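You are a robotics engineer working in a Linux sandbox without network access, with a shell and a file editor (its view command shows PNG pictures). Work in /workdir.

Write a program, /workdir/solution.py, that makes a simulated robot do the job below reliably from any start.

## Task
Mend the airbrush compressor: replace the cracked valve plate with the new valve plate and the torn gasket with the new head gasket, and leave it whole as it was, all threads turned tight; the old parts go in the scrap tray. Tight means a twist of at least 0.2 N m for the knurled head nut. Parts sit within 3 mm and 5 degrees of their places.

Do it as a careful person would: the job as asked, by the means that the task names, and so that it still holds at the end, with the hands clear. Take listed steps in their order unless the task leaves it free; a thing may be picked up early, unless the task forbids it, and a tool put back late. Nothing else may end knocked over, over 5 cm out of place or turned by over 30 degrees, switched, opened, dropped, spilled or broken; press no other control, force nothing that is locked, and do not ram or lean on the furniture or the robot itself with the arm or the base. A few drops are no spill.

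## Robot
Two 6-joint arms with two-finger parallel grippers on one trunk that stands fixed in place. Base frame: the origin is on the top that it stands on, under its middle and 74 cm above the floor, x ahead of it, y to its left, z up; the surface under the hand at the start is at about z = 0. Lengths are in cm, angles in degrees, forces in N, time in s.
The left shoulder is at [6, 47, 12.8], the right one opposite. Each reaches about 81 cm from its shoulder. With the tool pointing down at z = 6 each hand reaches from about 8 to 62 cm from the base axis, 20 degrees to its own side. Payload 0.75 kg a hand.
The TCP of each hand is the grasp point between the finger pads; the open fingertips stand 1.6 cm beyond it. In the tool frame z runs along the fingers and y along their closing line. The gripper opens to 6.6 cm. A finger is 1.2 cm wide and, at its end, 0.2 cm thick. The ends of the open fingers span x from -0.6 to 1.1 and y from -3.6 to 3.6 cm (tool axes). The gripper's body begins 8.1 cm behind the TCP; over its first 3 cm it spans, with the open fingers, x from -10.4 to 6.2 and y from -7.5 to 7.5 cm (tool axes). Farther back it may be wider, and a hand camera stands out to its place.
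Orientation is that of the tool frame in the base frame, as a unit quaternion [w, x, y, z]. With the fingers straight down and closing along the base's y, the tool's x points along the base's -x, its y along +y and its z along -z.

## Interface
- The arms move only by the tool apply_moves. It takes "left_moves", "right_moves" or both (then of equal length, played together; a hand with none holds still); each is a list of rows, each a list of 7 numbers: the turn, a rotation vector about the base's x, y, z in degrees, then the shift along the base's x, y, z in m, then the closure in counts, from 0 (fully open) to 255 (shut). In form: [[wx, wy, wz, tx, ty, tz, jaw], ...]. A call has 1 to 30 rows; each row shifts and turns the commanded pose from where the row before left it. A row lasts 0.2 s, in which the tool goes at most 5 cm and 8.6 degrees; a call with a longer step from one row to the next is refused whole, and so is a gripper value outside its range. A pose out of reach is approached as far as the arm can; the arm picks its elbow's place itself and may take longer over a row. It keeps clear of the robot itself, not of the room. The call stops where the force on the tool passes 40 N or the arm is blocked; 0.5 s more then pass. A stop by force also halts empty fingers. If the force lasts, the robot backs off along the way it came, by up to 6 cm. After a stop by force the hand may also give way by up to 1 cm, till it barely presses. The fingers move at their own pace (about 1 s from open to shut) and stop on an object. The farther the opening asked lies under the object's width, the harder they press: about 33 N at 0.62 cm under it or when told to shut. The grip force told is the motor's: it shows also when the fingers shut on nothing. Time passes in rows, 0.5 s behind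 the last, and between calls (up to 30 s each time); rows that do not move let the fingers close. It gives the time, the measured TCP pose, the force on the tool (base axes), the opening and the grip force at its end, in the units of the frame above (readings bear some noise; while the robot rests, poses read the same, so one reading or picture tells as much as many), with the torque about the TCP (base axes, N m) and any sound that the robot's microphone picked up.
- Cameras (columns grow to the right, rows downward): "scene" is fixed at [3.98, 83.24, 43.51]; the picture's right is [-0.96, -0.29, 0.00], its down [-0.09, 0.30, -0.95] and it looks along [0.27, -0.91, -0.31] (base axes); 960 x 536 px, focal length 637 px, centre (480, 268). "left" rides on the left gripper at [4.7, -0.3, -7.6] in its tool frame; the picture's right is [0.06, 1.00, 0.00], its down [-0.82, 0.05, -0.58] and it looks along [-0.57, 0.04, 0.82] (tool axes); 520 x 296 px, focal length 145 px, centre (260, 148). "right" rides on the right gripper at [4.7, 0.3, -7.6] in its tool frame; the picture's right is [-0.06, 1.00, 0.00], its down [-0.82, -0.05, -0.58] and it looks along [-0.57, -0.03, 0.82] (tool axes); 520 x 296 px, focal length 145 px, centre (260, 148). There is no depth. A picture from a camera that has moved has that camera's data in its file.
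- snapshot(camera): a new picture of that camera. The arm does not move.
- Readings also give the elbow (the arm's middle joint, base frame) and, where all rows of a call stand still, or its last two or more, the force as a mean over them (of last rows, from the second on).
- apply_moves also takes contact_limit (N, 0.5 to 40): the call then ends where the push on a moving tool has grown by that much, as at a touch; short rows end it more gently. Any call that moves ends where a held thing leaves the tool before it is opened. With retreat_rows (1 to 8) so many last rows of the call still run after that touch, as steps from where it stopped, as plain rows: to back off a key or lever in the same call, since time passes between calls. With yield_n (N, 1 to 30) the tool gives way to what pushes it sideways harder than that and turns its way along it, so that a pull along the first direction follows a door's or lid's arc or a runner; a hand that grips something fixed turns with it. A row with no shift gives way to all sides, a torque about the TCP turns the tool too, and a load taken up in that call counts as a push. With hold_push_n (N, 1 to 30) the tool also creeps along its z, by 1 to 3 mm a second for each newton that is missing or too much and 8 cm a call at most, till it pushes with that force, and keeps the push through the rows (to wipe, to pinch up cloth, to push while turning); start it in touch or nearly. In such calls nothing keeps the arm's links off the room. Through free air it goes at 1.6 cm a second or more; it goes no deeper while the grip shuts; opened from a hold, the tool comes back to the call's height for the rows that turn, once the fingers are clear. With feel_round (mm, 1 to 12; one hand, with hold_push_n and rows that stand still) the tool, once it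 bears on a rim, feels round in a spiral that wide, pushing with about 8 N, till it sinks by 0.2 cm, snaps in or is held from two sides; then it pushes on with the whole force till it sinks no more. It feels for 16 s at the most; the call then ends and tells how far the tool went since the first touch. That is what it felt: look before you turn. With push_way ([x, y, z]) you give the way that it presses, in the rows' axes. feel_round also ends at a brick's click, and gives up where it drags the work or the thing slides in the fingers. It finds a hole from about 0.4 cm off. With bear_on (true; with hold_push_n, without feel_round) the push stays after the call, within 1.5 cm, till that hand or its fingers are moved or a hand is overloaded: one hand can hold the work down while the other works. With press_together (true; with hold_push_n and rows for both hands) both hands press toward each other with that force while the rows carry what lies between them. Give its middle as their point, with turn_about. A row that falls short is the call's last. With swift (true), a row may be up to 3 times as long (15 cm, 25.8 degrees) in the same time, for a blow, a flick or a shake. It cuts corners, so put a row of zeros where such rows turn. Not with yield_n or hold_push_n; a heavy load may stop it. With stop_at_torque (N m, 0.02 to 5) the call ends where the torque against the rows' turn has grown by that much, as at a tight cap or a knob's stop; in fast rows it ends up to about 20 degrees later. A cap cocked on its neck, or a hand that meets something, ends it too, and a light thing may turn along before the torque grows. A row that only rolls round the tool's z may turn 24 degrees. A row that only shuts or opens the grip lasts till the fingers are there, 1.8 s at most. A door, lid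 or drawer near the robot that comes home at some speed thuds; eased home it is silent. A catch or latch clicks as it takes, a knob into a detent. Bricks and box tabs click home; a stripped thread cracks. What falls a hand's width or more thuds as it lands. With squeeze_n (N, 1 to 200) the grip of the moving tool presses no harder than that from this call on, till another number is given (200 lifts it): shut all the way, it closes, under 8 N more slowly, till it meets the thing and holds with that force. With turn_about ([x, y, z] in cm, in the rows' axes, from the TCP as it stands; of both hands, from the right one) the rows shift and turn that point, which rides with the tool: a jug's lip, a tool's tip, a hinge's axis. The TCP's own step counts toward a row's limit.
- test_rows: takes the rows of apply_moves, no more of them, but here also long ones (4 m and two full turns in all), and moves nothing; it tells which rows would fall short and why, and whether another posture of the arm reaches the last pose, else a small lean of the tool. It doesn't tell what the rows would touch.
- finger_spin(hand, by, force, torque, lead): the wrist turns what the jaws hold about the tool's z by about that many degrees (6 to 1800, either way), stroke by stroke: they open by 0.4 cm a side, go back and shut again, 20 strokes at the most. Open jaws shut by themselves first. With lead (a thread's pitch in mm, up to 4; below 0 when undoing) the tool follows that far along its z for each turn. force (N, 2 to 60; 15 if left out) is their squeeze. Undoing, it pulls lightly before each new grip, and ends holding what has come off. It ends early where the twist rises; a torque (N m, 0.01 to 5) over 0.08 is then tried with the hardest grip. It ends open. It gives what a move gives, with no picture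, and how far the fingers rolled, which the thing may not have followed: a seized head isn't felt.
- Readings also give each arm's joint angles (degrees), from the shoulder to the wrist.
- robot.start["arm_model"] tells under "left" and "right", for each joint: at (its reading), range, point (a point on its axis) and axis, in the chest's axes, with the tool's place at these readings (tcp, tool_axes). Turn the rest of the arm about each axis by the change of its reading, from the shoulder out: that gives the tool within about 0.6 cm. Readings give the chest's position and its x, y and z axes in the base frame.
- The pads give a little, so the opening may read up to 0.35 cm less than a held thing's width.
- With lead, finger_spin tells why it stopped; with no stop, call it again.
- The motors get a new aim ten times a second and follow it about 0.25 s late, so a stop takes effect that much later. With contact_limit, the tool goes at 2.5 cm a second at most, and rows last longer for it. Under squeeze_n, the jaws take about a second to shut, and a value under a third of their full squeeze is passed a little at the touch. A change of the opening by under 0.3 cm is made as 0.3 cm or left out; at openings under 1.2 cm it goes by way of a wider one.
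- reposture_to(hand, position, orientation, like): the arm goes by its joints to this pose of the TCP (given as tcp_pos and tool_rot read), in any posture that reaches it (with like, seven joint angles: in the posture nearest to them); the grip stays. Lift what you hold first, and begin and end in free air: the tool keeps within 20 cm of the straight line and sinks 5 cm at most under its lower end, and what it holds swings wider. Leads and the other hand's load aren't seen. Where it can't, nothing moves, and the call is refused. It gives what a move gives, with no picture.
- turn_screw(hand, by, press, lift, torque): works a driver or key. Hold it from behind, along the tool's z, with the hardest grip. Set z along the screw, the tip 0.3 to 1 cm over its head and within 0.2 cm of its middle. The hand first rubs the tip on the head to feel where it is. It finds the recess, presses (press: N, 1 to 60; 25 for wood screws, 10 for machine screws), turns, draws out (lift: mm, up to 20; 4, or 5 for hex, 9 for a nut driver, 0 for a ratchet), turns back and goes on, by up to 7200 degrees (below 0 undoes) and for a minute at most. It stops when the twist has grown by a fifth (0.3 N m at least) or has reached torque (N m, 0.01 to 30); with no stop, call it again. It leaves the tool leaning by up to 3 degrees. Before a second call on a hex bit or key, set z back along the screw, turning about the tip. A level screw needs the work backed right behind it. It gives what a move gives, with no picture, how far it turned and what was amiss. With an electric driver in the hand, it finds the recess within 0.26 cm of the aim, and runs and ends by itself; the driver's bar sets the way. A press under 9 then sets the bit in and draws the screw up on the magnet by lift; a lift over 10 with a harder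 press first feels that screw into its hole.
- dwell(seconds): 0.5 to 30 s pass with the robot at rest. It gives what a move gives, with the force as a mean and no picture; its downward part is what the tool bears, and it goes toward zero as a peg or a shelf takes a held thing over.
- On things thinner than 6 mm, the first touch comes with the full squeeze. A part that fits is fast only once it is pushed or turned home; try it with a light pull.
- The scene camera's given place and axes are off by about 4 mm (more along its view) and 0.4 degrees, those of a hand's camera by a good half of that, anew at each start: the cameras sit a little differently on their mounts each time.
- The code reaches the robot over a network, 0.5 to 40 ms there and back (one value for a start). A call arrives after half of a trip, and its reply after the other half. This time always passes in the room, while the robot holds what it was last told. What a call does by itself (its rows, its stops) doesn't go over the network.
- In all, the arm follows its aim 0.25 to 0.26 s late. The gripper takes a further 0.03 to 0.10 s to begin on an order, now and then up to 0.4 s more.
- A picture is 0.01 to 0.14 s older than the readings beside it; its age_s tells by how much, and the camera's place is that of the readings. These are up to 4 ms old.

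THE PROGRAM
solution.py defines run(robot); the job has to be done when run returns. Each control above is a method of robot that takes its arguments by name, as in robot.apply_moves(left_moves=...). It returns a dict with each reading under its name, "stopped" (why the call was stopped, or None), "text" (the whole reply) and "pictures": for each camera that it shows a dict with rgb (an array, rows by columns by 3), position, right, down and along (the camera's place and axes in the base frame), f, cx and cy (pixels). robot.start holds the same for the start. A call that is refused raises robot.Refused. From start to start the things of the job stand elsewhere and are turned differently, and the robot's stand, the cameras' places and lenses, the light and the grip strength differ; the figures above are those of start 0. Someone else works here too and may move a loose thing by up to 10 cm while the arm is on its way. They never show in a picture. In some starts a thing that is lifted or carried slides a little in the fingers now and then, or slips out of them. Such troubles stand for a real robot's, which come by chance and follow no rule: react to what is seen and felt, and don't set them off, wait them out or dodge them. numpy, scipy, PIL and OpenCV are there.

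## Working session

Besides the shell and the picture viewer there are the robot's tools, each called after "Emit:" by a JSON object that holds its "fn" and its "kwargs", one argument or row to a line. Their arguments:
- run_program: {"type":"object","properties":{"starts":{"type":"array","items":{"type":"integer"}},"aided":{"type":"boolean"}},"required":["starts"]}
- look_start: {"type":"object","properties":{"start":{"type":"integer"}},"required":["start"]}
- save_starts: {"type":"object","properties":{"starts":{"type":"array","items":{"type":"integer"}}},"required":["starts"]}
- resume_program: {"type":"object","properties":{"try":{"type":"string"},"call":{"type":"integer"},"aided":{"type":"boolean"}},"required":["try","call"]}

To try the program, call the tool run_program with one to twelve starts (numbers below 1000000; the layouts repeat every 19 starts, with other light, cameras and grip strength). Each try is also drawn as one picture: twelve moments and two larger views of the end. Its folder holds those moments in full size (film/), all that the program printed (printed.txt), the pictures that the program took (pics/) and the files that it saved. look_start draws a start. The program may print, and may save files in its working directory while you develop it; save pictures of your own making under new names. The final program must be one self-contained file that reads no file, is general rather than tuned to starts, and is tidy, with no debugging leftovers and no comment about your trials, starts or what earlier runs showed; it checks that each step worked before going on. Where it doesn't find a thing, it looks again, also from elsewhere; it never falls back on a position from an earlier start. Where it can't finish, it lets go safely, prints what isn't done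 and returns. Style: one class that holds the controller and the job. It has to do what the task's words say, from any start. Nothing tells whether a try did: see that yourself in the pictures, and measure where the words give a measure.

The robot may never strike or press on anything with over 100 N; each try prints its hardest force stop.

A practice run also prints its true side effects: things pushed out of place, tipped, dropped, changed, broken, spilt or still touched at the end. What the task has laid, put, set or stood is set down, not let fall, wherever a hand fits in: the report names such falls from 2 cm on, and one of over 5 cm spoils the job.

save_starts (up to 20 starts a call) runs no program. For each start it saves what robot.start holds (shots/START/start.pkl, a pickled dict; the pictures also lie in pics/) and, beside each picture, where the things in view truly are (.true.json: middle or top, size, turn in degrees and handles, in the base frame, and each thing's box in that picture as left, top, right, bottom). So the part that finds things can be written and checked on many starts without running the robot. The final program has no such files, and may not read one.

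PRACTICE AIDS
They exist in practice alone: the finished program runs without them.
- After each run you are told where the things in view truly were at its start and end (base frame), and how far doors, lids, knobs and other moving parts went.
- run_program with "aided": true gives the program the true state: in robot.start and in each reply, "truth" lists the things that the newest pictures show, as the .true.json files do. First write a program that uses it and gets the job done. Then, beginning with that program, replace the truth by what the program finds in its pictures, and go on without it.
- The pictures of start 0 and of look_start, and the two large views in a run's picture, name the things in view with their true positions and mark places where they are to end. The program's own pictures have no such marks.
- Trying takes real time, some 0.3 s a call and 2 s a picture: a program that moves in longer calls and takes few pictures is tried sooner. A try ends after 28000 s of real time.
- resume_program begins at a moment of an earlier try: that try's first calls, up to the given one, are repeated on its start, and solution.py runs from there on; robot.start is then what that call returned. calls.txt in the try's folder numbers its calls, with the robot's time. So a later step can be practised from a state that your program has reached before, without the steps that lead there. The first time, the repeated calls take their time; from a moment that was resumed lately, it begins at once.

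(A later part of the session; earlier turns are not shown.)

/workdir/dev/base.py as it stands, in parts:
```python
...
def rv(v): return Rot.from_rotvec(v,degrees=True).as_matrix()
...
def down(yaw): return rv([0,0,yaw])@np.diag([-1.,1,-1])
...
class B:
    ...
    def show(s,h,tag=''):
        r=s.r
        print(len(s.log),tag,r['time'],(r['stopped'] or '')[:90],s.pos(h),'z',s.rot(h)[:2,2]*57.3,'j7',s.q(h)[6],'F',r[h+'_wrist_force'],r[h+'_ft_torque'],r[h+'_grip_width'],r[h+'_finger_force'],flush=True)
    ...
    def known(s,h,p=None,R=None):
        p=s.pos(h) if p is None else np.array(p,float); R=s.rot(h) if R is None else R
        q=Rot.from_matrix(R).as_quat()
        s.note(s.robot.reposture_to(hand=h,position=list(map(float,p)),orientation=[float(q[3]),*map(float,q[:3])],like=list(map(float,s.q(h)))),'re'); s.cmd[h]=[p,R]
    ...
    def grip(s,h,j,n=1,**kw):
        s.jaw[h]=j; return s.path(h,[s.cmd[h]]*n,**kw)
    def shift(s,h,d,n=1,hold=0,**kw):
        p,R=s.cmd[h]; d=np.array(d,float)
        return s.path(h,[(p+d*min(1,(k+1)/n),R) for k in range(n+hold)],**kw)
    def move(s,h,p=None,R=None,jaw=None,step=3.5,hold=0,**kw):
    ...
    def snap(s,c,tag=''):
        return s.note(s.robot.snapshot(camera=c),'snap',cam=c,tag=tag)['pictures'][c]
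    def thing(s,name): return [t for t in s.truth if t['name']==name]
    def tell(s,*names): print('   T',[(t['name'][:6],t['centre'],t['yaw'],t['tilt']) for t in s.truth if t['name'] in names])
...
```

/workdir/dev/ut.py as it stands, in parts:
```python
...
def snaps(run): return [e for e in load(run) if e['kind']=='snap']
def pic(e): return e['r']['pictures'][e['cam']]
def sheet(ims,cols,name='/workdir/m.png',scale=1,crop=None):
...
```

```bash
cd /workdir; cat dev/trk.py dev/kin.py dev/ut.py lay.py; cat shots/0/pics/*left*.true.json | head -150
```

```text
from ut import *
from scipy.ndimage import map_coordinates
def T_of(R,p):
    T=np.eye(4); T[:3,:3]=R; T[:3,3]=p; return T
def camT(p): 
    R=np.stack([p['right'],p['down'],p['along']],1); U,_,V=np.linalg.svd(R); return T_of(U@V,p['position'])
def toolT(r,h): return T_of(R_of(r[h+'_tool_rot']),r[h+'_tcp_pos'])
def ap(T,X): return np.asarray(X)@T[:3,:3].T+T[:3,3]
inv=np.linalg.inv
def proj(p,Xc): return Xc[...,:2]/Xc[...,2:]*p['f']+[p['cx']-.5,p['cy']-.5]
def seg(a,b,n,m=.08):
    a,b=np.array(a,float),np.array(b,float); t=np.linspace(m,1-m,n)[:,None]
    return np.hstack([a+t*(b-a),np.tile((b-a)/np.linalg.norm(b-a),(n,1))])
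def circ(c,r,n):
    a=np.arange(n)*2*np.pi/n; z=0*a
    return np.hstack([np.array(c)+r*np.stack([np.cos(a),np.sin(a),z],1),np.stack([-np.sin(a),np.cos(a),z],1)])
def rect(l,w,z,n=12,c=(0,0)):
    C=[(c[0]+sx*l/2,c[1]+sy*w/2,z) for sx,sy in((1,1),(-1,1),(-1,-1),(1,-1))]
    return np.vstack([seg(C[i],C[(i+1)%4],n) for i in range(4)])
def xf(T,E): return np.hstack([ap(T,E[:,:3]),E[:,3:]@T[:3,:3].T])
def measure(p,img,Ec,rng):
    u=proj(p,Ec[:,:3]); t=proj(p,Ec[:,:3]+.01*Ec[:,3:])-u; t/=np.linalg.norm(t,axis=1)[:,None]; n=np.stack([t[:,1],-t[:,0]],1)
    s=np.arange(-rng-1,rng+1.01,.25)
    P=u[:,None,None]+s[None,:,None,None]*n[:,None,None]+np.array([-.7,0,.7])[None,None,:,None]*t[:,None,None]
    V=cv2.remap(img,P[...,0].reshape(len(u),-1).astype('f4'),P[...,1].reshape(len(u),-1).astype('f4'),cv2.INTER_CUBIC,borderMode=cv2.BORDER_REPLICATE).reshape(len(u),len(s),3,3).mean(2)
    G=np.linalg.norm(V[:,8:]-V[:,:-8],axis=2); s=s[4:-4]
    k=(G*np.exp(-.5*(s/rng/1.2)**2)).argmax(1); k=np.clip(k,1,len(s)-2); i=np.arange(len(u))
    for _ in range(3):
        k=np.clip(k+(G[i,k+1]>G[i,k]).astype(int)-(G[i,k-1]>G[i,k]),1,len(s)-2)
    a,b,c=G[i,k-1],G[i,k],G[i,k+1]
    d=s[k]+.25*np.clip(.5*(a-c)/np.minimum(a-2*b+c,-1e-6),-1,1)
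    ok=(b>15)&(u[:,0]>2)&(u[:,0]<img.shape[1]-3)&(u[:,1]>2)&(u[:,1]<img.shape[0]-3)&(b>=a)&(b>=c)
    return u+d[:,None]*n,n,ok
def fit(p,E,T,rngs=(8,5,3,2,1.5,1.5),keep=None):
    img=p['rgb'].astype('f4'); T=T.copy()
    for rng in rngs:
        m,n,ok=measure(p,img,xf(T,E),rng)
        if keep is not None: ok&=keep(m)
        for it in range(4):
            X=ap(T,E[:,:3]); r=((proj(p,X)-m)*n).sum(1)
            g=np.stack([n[:,0]/X[:,2],n[:,1]/X[:,2],-(n*X[:,:2]).sum(1)/X[:,2]**2],1)*p['f']
            c=X.mean(0); J=np.hstack([np.cross(X-c,g),g])
            w=ok/(1+(r/(rng*.25))**2)
            H=J.T@(J*w[:,None])+np.diag([30,30,30,.3,.3,.3])*(rng>3)
            d=-np.linalg.solve(H,J.T@(w*r)); R=Rot.from_rotvec(d[:3]).as_matrix()
            T=T_of(R,c+d[3:]-R@c)@T
    return T,r,ok,m
def draw(p,E,T,scale=3,col=(255,0,255),im=None):
    if im is None: im=cv2.resize(p['rgb'],None,fx=scale,fy=scale,interpolation=cv2.INTER_CUBIC)
    for u in proj(p,ap(T,E[:,:3])): cv2.circle(im,tuple(((u+.5)*scale-.5).round().astype(int).tolist()),1,col,-1)
    return im
import numpy as np
from scipy.spatial.transform import Rotation as Rot
class Kin:
    def __init__(s,m,chest):
        k=[0,1,3,4,5,6]; s.k=k
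        s.q0=np.radians(np.array(m['at'])[k]); s.P=np.array(m['point'])[k]+chest; s.A=np.array(m['axis'])[k]; s.A/=np.linalg.norm(s.A,axis=1)[:,None]
        s.T0=np.eye(4); U,_,V=np.linalg.svd(np.array(m['tool_axes']).T); s.T0[:3,:3]=U@V; s.T0[:3,3]=np.array(m['tcp'])+chest
    def fk(s,q):
        T=np.eye(4); J=np.zeros((6,6)); PP=[]
        for i in range(6):
            a=T[:3,:3]@s.A[i]; p=T[:3,:3]@s.P[i]+T[:3,3]; J[3:,i]=a; PP.append(p)
            R=Rot.from_rotvec(s.A[i]*(q[i]-s.q0[i])).as_matrix(); M=np.eye(4); M[:3,:3]=R; M[:3,3]=s.P[i]-R@s.P[i]; T=T@M
        T=T@s.T0
        J[:3]=np.cross(J[3:].T,T[:3,3]-np.array(PP)).T
        return T,J
    def ik(s,p,R,q):
        q=q.copy()
        for i in range(30):
            T,J=s.fk(q); e=np.r_[p-T[:3,3],Rot.from_matrix(R@T[:3,:3].T).as_rotvec()]
            q+=np.clip(np.linalg.solve(J,e),-.3,.3)
            if abs(e).max()<1e-6: break
        return q
import pickle,numpy as np,cv2
from PIL import Image
from scipy.spatial.transform import Rotation as Rot
np.set_printoptions(precision=2,suppress=True,linewidth=200)
def R_of(q): return Rot.from_quat([q[1],q[2],q[3],q[0]]).as_matrix()
def rv(v): return Rot.from_rotvec(v,degrees=True).as_matrix()
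def vr(R): return Rot.from_matrix(R).as_rotvec(degrees=True)
def load(run): return pickle.load(open(f'/workdir/runs/{run}/log.pkl','rb'))
def snaps(run): return [e for e in load(run) if e['kind']=='snap']
def pic(e): return e['r']['pictures'][e['cam']]
def sheet(ims,cols,name='/workdir/m.png',scale=1,crop=None):
    out=[]
    for im in ims:
        if crop: im=im[crop[1]:crop[3],crop[0]:crop[2]]
        if scale!=1: im=cv2.resize(im,None,fx=scale,fy=scale,interpolation=cv2.INTER_CUBIC if scale>1 else cv2.INTER_AREA)
        out.append(im)
    h=max(i.shape[0] for i in out); w=max(i.shape[1] for i in out)
    W=np.zeros((h*((len(out)+cols-1)//cols),w*cols,3),np.uint8)
    for i,im in enumerate(out): W[i//cols*h:i//cols*h+im.shape[0],i%cols*w:i%cols*w+im.shape[1]]=im
    Image.fromarray(W).save(name)
import json,pickle,numpy as np
def things(s):
    T={}
    for c in ('scene','left','right'):
        for x in json.load(open(f'shots/{s}/pics/000_{c}.true.json'))['things']:
            if 'size' in x: T[(x['name'],tuple(x.get('centre',x.get('top'))))]=x
    return list(T.values())
if __name__=='__main__':
  for s in range(19):
    T=things(s)
    g=lambda n:[x for x in T if x['name']==n]
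    c=g('head cover')[0]
    out=[]
    for sh in ([6,47],[6,-47]):
        out.append([round(float(np.hypot(*(np.array(x['centre'][:2])-sh))),1) for x in [c]+g('knurled head nut')])
    print(s,c['centre'][:2],c['yaw'],out)
{"time_s": 0.0, "things": [{"name": "airbrush compressor", "centre": [27.9, 3.1, 9.5], "size": [28.4, 15.0, 19.0], "yaw": -106.0, "tilt": 0, "foot_top_z": [0.0, 19.0], "box": [153, 6, 288, 112]}, {"name": "valve plate", "centre": [28.7, 27.9, 2.0], "size": [8.8, 5.0, 0.8], "yaw": -94.0, "tilt": 0, "foot_top_z": [1.6, 2.4], "box": [311, 71, 352, 97]}, {"name": "head gasket", "centre": [38.3, 27.3, 1.9], "size": [9.4, 5.8, 0.5], "yaw": -94.0, "tilt": 0, "foot_top_z": [1.6, 2.1], "box": [298, 107, 336, 127]}, {"name": "cylinder head", "centre": [29.3, 2.7, 14.2], "size": [8.8, 5.2, 2.2], "yaw": -106.0, "tilt": 0, "foot_top_z": [13.1, 15.3], "box": [199, 64, 248, 85]}, {"name": "head cover", "centre": [29.3, 2.7, 15.9], "size": [9.2, 5.6, 1.2], "yaw": -106.0, "tilt": 0, "foot_top_z": [15.3, 16.4], "box": [190, 63, 249, 115]}, {"name": "spacer sleeve", "centre": [30.2, 5.6, 16.9], "size": [1.6, 1.6, 1.2], "yaw": -106.0, "tilt": 0, "foot_top_z": [16.3, 17.5]}, {"name": "spacer sleeve", "centre": [28.5, -0.3, 16.9], "size": [1.6, 1.6, 1.2], "yaw": -106.0, "tilt": 0, "foot_top_z": [16.3, 17.5]}, {"name": "knurled head nut", "centre": [30.2, 5.6, 18.1], "size": [2.6, 2.6, 1.3], "yaw": -106.0, "tilt": 0, "foot_top_z": [17.5, 18.8], "box": [225, 93, 242, 111]}, {"name": "knurled head nut", "centre": [28.5, -0.3, 18.1], "size": [2.6, 2.6, 1.3], "yaw": -106.0, "tilt": 0, "foot_top_z": [17.5, 18.8], "box": [186, 78, 205, 97]}, {"name": "cracked valve plate", "centre": [29.3, 2.7, 12.2], "size": [8.8, 5.0, 0.8], "yaw": -106.0, "tilt": 0, "foot_top_z": [11.8, 12.6]},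 {"name": "torn gasket", "centre": [29.3, 2.7, 12.8], "size": [9.4, 5.8, 0.5], "yaw": -106.0, "tilt": 0, "foot_top_z": [12.6, 13.1], "box": [200, 61, 250, 110]}, {"name": "scrap tray inside", "top": [35.2, -29.5, 0.4], "size": [14.0, 18.0], "yaw": -111.0}, {"name": "spares board", "centre": [33.5, 27.6, 0.8], "size": [13.0, 18.0, 1.6], "yaw": -94.0, "tilt": 0, "foot_top_z": [0.0, 1.6], "box": [291, 61, 361, 128]}, {"name": "scrap tray", "centre": [35.2, -29.5, 1.3], "size": [15.0, 19.0, 2.5], "yaw": -111.0, "tilt": 0, "foot_top_z": [0.0, 2.5], "box": [71, 36, 149, 127]}, {"name": "compressor leaflet", "centre": [62.6, 0.0, 13.3], "size": [42.0, 19.3, 26.5], "yaw": -90.0, "tilt": 0, "foot_top_z": [0.0, 26.5], "box": [158, 146, 287, 254]}]}
```

View /workdir/start0/pics/000_scene.png

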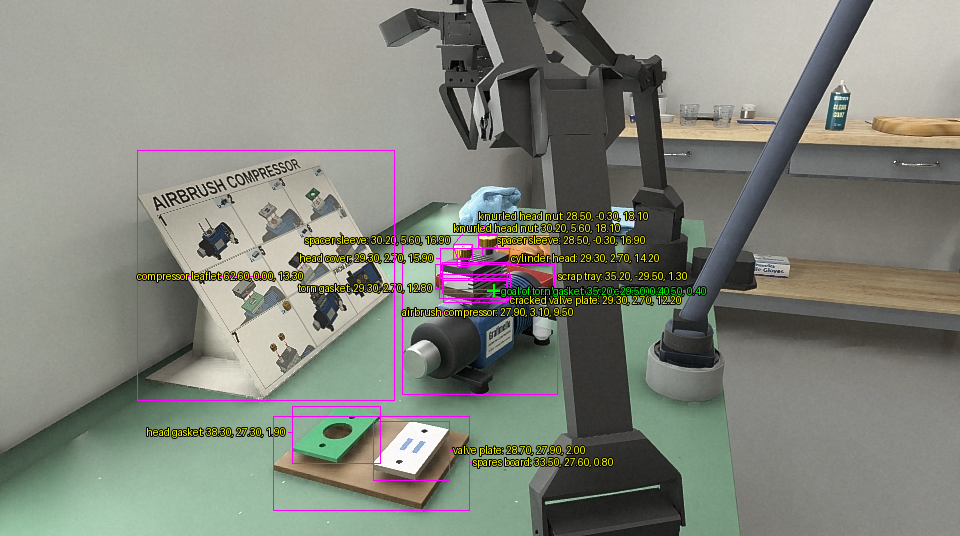

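```bash
cd /workdir/dev; cat > a3.py <<'E'
from ut import *
S=snaps('010_start0')
for i,e in enumerate(S): print(i,e['cam'],e['tag'],e['last']['time'],np.array(e['last']['left_tcp_pos']),end=' | ')
L=[e for e in S if e['cam']=='left' and e['tag'] in('sleeves','head cover','cylinder head','torn gasket','cracked valve plate','bare')]
sheet([pic(e)['rgb'] for e in L[:15]],3)
sheet([pic(e)['rgb'] for e in L[15:]],3,name='/workdir/m1.png')
E
python a3.py
```

```text
0 left nut 11.5 [30.48  5.62 19.1 ] | 1 left held 77.9 [30.5   6.06 21.42] | 2 left down 88.3 [13.99 16.04  1.69] | 3 left parked 90.2 [13.72 16.56  4.47] | 4 left nut 98.8 [28.97 -0.08 18.94] | 5 left held 165.5 [28.83 -0.07 21.5 ] | 6 left down 174.8 [19.02 16.    1.66] | 7 left parked 176.7 [18.6  16.64  4.26] | 8 left sleeves 181.0 [25.33  3.15 21.73] | 9 left sleeves 182.0 [29.45  3.15 21.69] | 10 left sleeves 183.8 [27.93  3.94 20.94] | 11 left sleeves 185.6 [29.58  6.67 21.09] | 12 left sleeves 186.5 [29.64  3.19 21.53] | 13 scene sleeves 186.5 [29.64  3.19 21.53] | 14 left sleeve 192.5 [30.62  5.84 17.78] | 15 left held 195.4 [30.49  5.89 21.49] | 16 left down 202.0 [14.02 21.11  1.56] | 17 left parked 204.3 [13.79 21.61  4.68] | 18 left sleeve 212.9 [28.96  0.07 17.77] | 19 left held 216.0 [28.91  0.03 21.56] | 20 left down 222.0 [19.08 21.04  1.53] | 21 left parked 223.9 [18.6  21.58  4.66] | 22 left head cover 228.2 [25.71  3.24 21.6 ] | 23 left head cover 229.2 [29.48  3.12 21.6 ] | 24 left head cover 231.1 [27.89  3.9  21.01] | 25 left head cover 232.8 [29.51  6.69 21.07] | 26 left head cover 233.8 [29.54  3.31 21.65] | 27 scene head cover 233.8 [29.54  3.31 21.65] | 28 left pre 236.1 [29.55  2.97 19.35] | 29 left pre 240.9 [29.61  3.02 16.37] | 30 left grip 242.4 [29.67  2.98 16.39] | 31 left held 244.0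 [29.61  3.03 21.52] | 32 left down 250.9 [14.   30.09  1.61] | 33 left parked 252.8 [13.92 30.25  5.15] | 34 left cylinder head 257.0 [26.06  2.94 21.75] | 35 left cylinder head 258.1 [29.92  2.88 21.86] | 36 left cylinder head 259.9 [28.25  3.57 21.19] | 37 left cylinder head 261.9 [29.87  6.42 21.36] | 38 left cylinder head 263.1 [29.9   2.81 21.87] | 39 scene cylinder head 263.1 [29.9   2.81 21.87] | 40 left pre 265.7 [29.68  3.09 17.99] | 41 left pre 270.4 [29.54  3.02 15.13] | 42 left grip 271.9 [29.58  3.01 15.18] | 43 left held 273.7 [29.68  2.84 21.53] | 44 left down 280.3 [45.17 14.01  2.19] | 45 left parked 282.2 [44.76 14.07  3.88] | 46 left torn gasket 286.8 [25.96  2.66 20.92] | 47 left torn gasket 287.8 [29.85  2.83 21.71] | 48 left torn gasket 289.5 [28.15  3.56 21.1 ] | 49 left torn gasket 291.3 [29.86  6.4  21.24] | 50 left torn gasket 292.3 [29.88  2.93 21.8 ] | 51 scene torn gasket 292.3 [29.88  2.93 21.8 ] | 52 left pre 294.8 [29.62  3.   16.54] | 53 left pre 298.7 [29.63  3.02 13.59] | 54 left grip 299.8 [29.63  2.93 13.67] | 55 left held 302.0 [29.73  2.78 21.78] | 56 left down 309.2 [45.33 25.76  2.39] | 57 left parked 310.9 [44.87 26.03  4.52] | 58 left cracked valve plate 315.2 [25.94  3.02 22.38] | 59 left cracked valve plate 316.3 [29.79  2.85 22.44] | 60 left cracked valve plate 318.1 [28.29  3.66 21.69] | 61 left cracked valve plate 319.9 [29.93  6.52 21.91] | 62 left cracked valve plate 320.8 [30.11  3.15 22.54] | 63 scene cracked valve plate 320.8 [30.11  3.15 22.54] | 64 left pre 322.7 [29.65  2.91 15.85] | 65 left pre 327.6 [29.59  3.01 12.56] | 66 left grip 329.2 [29.57  2.97 12.59] | 67 left held 331.6 [29.74  2.76 22.31] | 68 left down 339.2 [30.01 40.91  1.66] | 69 left parked 341.1 [29.77 41.09  5.64] | 70 left bare 345.6 [26.03  2.96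 22.59] | 71 left bare 346.6 [29.92  2.84 22.55] | 72 left bare 348.4 [28.35  3.63 21.81] | 73 left bare 350.1 [29.97  6.47 21.95] | 74 left bare 351.1 [30.11  3.01 22.56] | 75 scene bare 351.1 [30.11  3.01 22.56] | 
```

View /workdir/m.png

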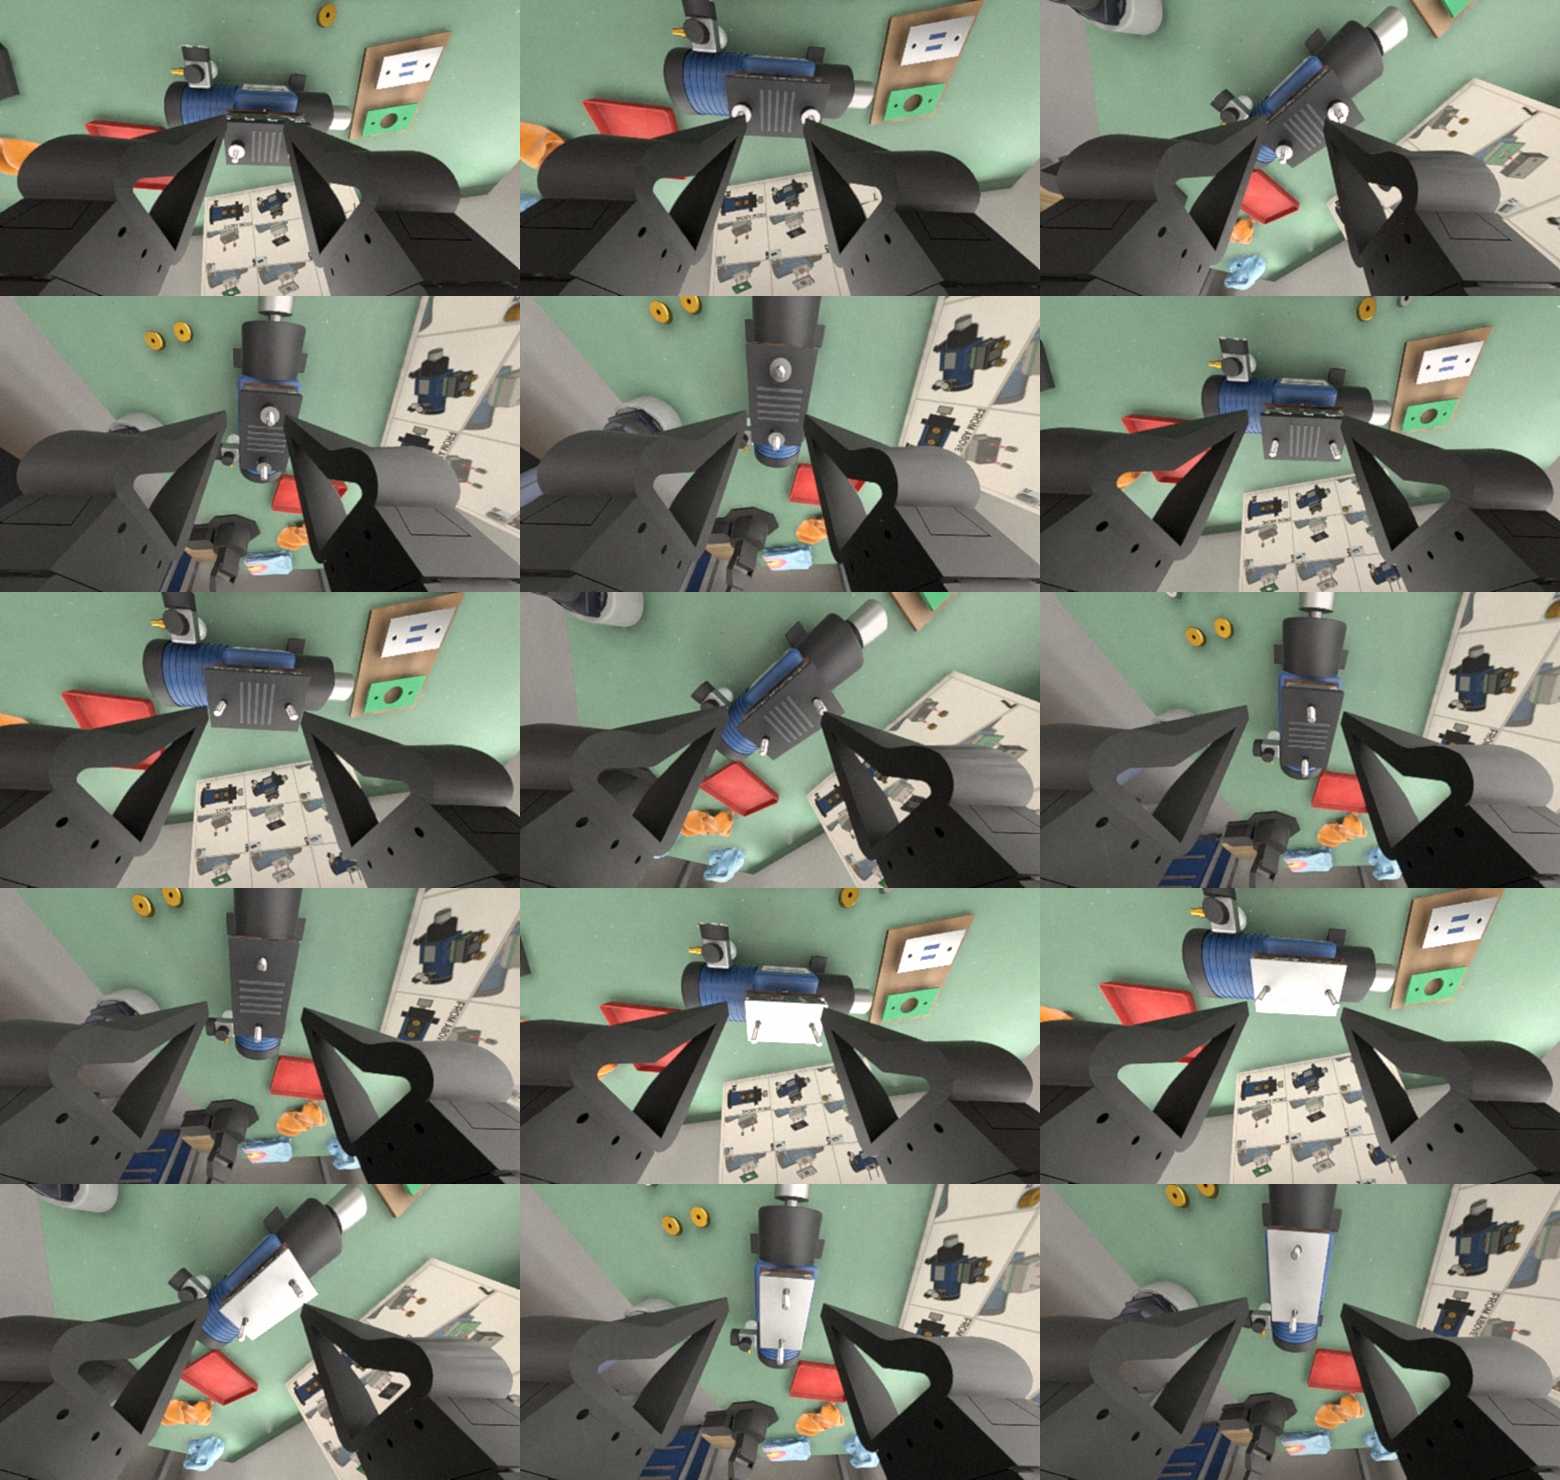

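View /workdir/m1.png

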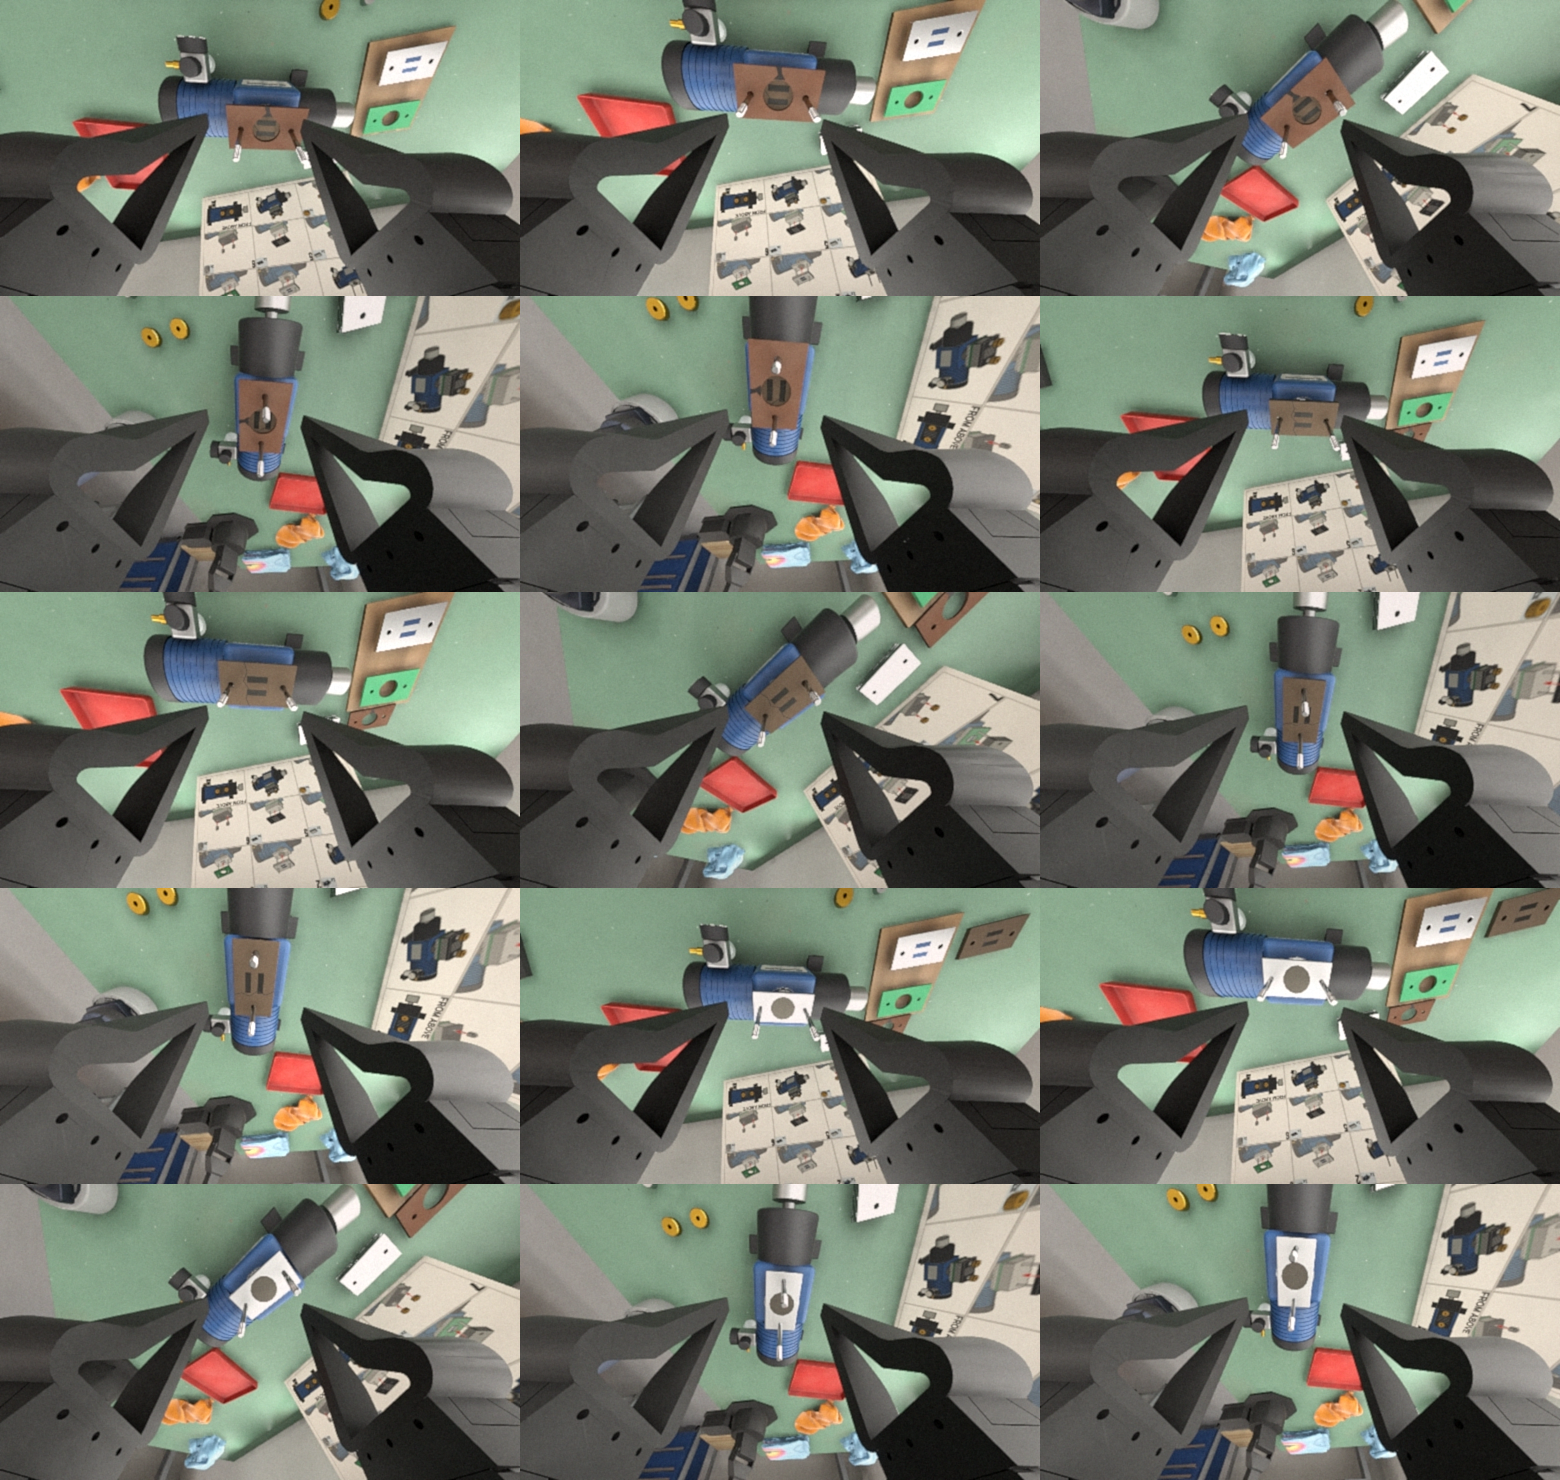

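```bash
cd /workdir; tail -3 runs/010_start0/calls.txt; cat > dev/e8.py <<'E'
dR=rv([2,1.8,-2])
def cen(b,n): 
    t=b.thing(n)[0]; return np.array(t['centre']),t['yaw'],t['tilt']
def servo(b,h,name,goal,yaw,n=6):
    for i in range(n):
        c,y,t=cen(b,name); e=goal-c; ey=(yaw-y+90)%180-90
        if np.linalg.norm(e[:2])<.06 and abs(e[2])<.25 and abs(ey)<.6: break
        b.move(h,b.cmd[h][0]+e,rv([0,0,ey])@b.cmd[h][1])
def go(b):
    h='left'; b.known(h,[29,24,20],down(-94)); b.snap(h)
    name='valve plate'
    c,y,t=cen(b,name); R=dR@down(y)
    b.go(h,c+[-.1,.3,5],R,n=1,jaw=0); b.snap(h,'pre'); b.go(h,c+[-.1,.3,.6],R); b.snap(h,'pre'); b.grip(h,255,squeeze_n=15); b.show(h,'grip'); b.snap(h,'grip'); b.tell(name)
    b.move(h,[*c[:2],23]); b.snap(h,'held'); b.tell(name); b.show(h)
    C=np.array([29.3,2.7,19.9]); Y=-106
    b.move(h,[29.6,3,22.5],dR@down(Y)); b.snap(h,'over'); b.tell(name); b.show(h)
    u=rv([0,0,Y])
    for du,dv,dy in ((0,0,0),(.1,0,0),(.2,0,0),(.3,0,0),(0,.1,0),(0,.2,0),(0,.3,0),(0,0,2),(0,0,4),(0,0,6)):
        servo(b,h,name,C+u@[du,dv,0],Y+dy); print('TRY',du,dv,dy); b.tell(name); b.show(h); b.snap(h,'try')
        p0=b.cmd[h][0].copy()
        for k in range(4):
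            b.shift(h,[0,0,-.6],n=3); b.tell(name); b.show(h)
        b.snap(h,'in')
        b.move(h,p0+[0,0,.5],step=.7)
E
cat dev/base.py dev/e8.py > solution.py
```

```text
305 351.1 s apply_moves
306 351.1 s snapshot
307 351.1 s snapshot
```

Emit:
{"fn": "resume_program", "kwargs": {
  "try": "010_start0",
  "call": 307,
  "aided": true
}}

```text
start 0: the program ran to its end; ended at 477 s after 148 calls; force stops 2, the hardest at 50 N; side effects: none; picture: runs/011_start0/film.png
truly, at the start (base frame, cm): airbrush compressor middle [27.9, 3.1, 9.5], turned -106.0 degrees; valve plate middle [28.7, 27.9, 2.0], turned -94.0 degrees; head gasket middle [38.3, 27.3, 1.9], turned -94.0 degrees; cylinder head middle [29.3, 2.7, 14.2], turned -106.0 degrees; head cover middle [29.3, 2.7, 15.9], turned -106.0 degrees; spacer sleeve middle [30.2, 5.6, 16.9], turned -106.0 degrees; spacer sleeve middle [28.5, -0.3, 16.9], turned -106.0 degrees; knurled head nut middle [30.2, 5.6, 18.1], turned -106.0 degrees; knurled head nut middle [28.5, -0.3, 18.1], turned -106.0 degrees; cracked valve plate middle [29.3, 2.7, 12.2], turned -106.0 degrees; torn gasket middle [29.3, 2.7, 12.8], turned -106.0 degrees; scrap tray inside top [35.2, -29.5, 0.4], turned -111.0 degrees; spares board middle [33.5, 27.6, 0.8], turned -94.0 degrees; scrap tray middle [35.2, -29.5, 1.3], turned -111.0 degrees; compressor leaflet middle [62.6, 0.0, 13.3], turned -90.0 degrees
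truly, at the end (base frame, cm): airbrush compressor middle [27.9, 3.1, 9.5], turned -106.0 degrees; valve plate middle [41.7, -1.9, 0.4], turned -92.0 degrees; head gasket middle [38.1, 27.1, 1.9], turned -94.0 degrees; cylinder head middle [45.1, 14.0, 1.1], turned -90.0 degrees; head cover middle [13.2, 29.7, 0.6], turned -90.0 degrees; spacer sleeve middle [18.6, 20.6, 0.6], turned -87.0 degrees; knurled head nut middle [13.4, 15.1, 0.7], turned 114.0 degrees; knurled head nut middle [18.5, 15.1, 0.7], turned 111.0 degrees; cracked valve plate middle [30.1, 41.0, 0.4], turned -90.0 degrees; torn gasket middle [45.1, 25.7, 0.7], turned -91.0 degrees; scrap tray inside top [35.2, -29.5, 0.4], turned -111.0 degrees; polishing cloth middle [33.8, -52.4, 1.7], its own corners [[34.6, -53.3, 0.1], [39.1, -43.9, 0.1], [36.4, -45.2, 3.4], [26.4, -65.6, 0.1]], 26% lying open; scrap tray middle [35.2, -29.5, 1.3], turned -111.0 degrees; spares board middle [33.4, 27.4, 0.8], turned -94.0 degrees
.1
   T [('valve ', [29.4, 2.6, 19.7], -104.0, 21)]
117  446.5  [29.68  2.94 18.83] z [-2.64  3.46] j7 -44.0 F [3.9, -6.9, 2.0] [0.03, 0.07, 0.01] 4.51 16.0
   T [('valve ', [29.4, 2.6, 19.3], -105.0, 23)]
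118  447.6  [29.7   2.89 18.37] z [-2.47  3.44] j7 -44.0 F [6.3, -10.4, 7.0] [0.1, 0.09, -0.04] 4.49 15.6
   T [('valve ', [29.3, 2.5, 19.2], -105.0, 23)]
119  448.8  [29.66  2.86 18.24] z [-2.15  2.83] j7 -44.0 F [5.7, -10.8, 8.5] [0.07, -0.03, -0.02] 4.49 14.7
   T [('valve ', [29.3, 2.5, 19.2], -105.0, 23)]
120  449.9  [29.67  2.86 18.21] z [-1.82  2.21] j7 -44.0 F [4.3, -6.3, 11.4] [-0.02, 0.02, -0.03] 4.47 14.6
TRY 0 0 4
   T [('valve ', [29.3, 2.8, 20.6], -102.0, 25)]
128  456.1  [29.63  3.13 19.66] z [-3.1   3.53] j7 -41.6 F [-5.6, 8.2, -5.3] [-0.07, -0.04, 0.05] 4.46 14.7
   T [('valve ', [29.5, 2.6, 20.4], -102.0, 24)]
130  457.2  [29.79  2.93 19.44] z [-2.66  3.16] j7 -41.6 F [2.9, -6.4, 1.9] [0.09, 0.09, 0.0] 4.46 14.0
   T [('valve ', [29.5, 2.6, 19.6], -102.0, 25)]
131  458.4  [29.78  2.95 18.63] z [-2.8   3.33] j7 -41.6 F [4.8, -9.8, 5.4] [-0.01, 0.03, 0.02] 4.46 14.0
   T [('valve ', [29.5, 2.6, 19.4], -101.0, 28)]
132  460.1  [29.85  2.95 18.32] z [-2.52  2.97] j7 -41.6 F [1.7, -3.2, 2.9] [-0.15, 0.03, 0.0] 4.33 15.0
STOP stopped in row 3 (left hand): the held thing left the tool; the commanded pose is now the measured one []
   T [('valve ', [30.3, 3.3, 14.3], -104.0, 90)]
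133  462.3 stopped in row 3 (left hand): the held thing left the tool; the commanded pose is now the  [30.58  3.24 17.2 ] z [-2.09  3.32] j7 -41.6 F [3.1, -0.4, 0.3] [0.05, -0.01, -0.06] 0.85 9.7
STOP stopped in row 1 (left hand): the held thing left the tool; the commanded pose is now the measured one []
TRY 0 0 6
   T [('valve ', [41.7, -1.9, 0.4], -92.0, 180)]
141  470.4  [22.63  3.52 28.94] z [-2.39  4.38] j7 -35.0 F [3.0, -6.2, 2.0] [-0.09, 0.0, 0.01] 0.0 25.9
   T [('valve ', [41.7, -1.9, 0.4], -92.0, 180)]
143  471.8  [22.53  3.58 28.34] z [-2.41  4.22] j7 -35.0 F [5.4, -13.2, 7.1] [0.03, 0.03, 0.0] 0.0 26.2
   T [('valve ', [41.7, -1.9, 0.4], -92.0, 180)]
144  472.9  [22.54  3.56 27.82] z [-2.41  4.22] j7 -35.0 F [5.3, -13.0, 7.2] [0.03, 0.07, 0.02] 0.0 26.2
   T [('valve ', [41.7, -1.9, 0.4], -92.0, 180)]
145  474.1  [22.56  3.6  27.13] z [-2.41  4.22] j7 -35.0 F [5.3, -13.2, 5.8] [0.07, 0.07, 0.06] 0.0 26.2
   T [('valve ', [41.7, -1.9, 0.4], -92.0, 180)]
146  475.2  [22.51  3.68 26.62] z [-2.42  4.21] j7 -35.0 F [5.9, -13.5, 5.9] [0.07, 0.05, 0.04] 0.0 26.1
```

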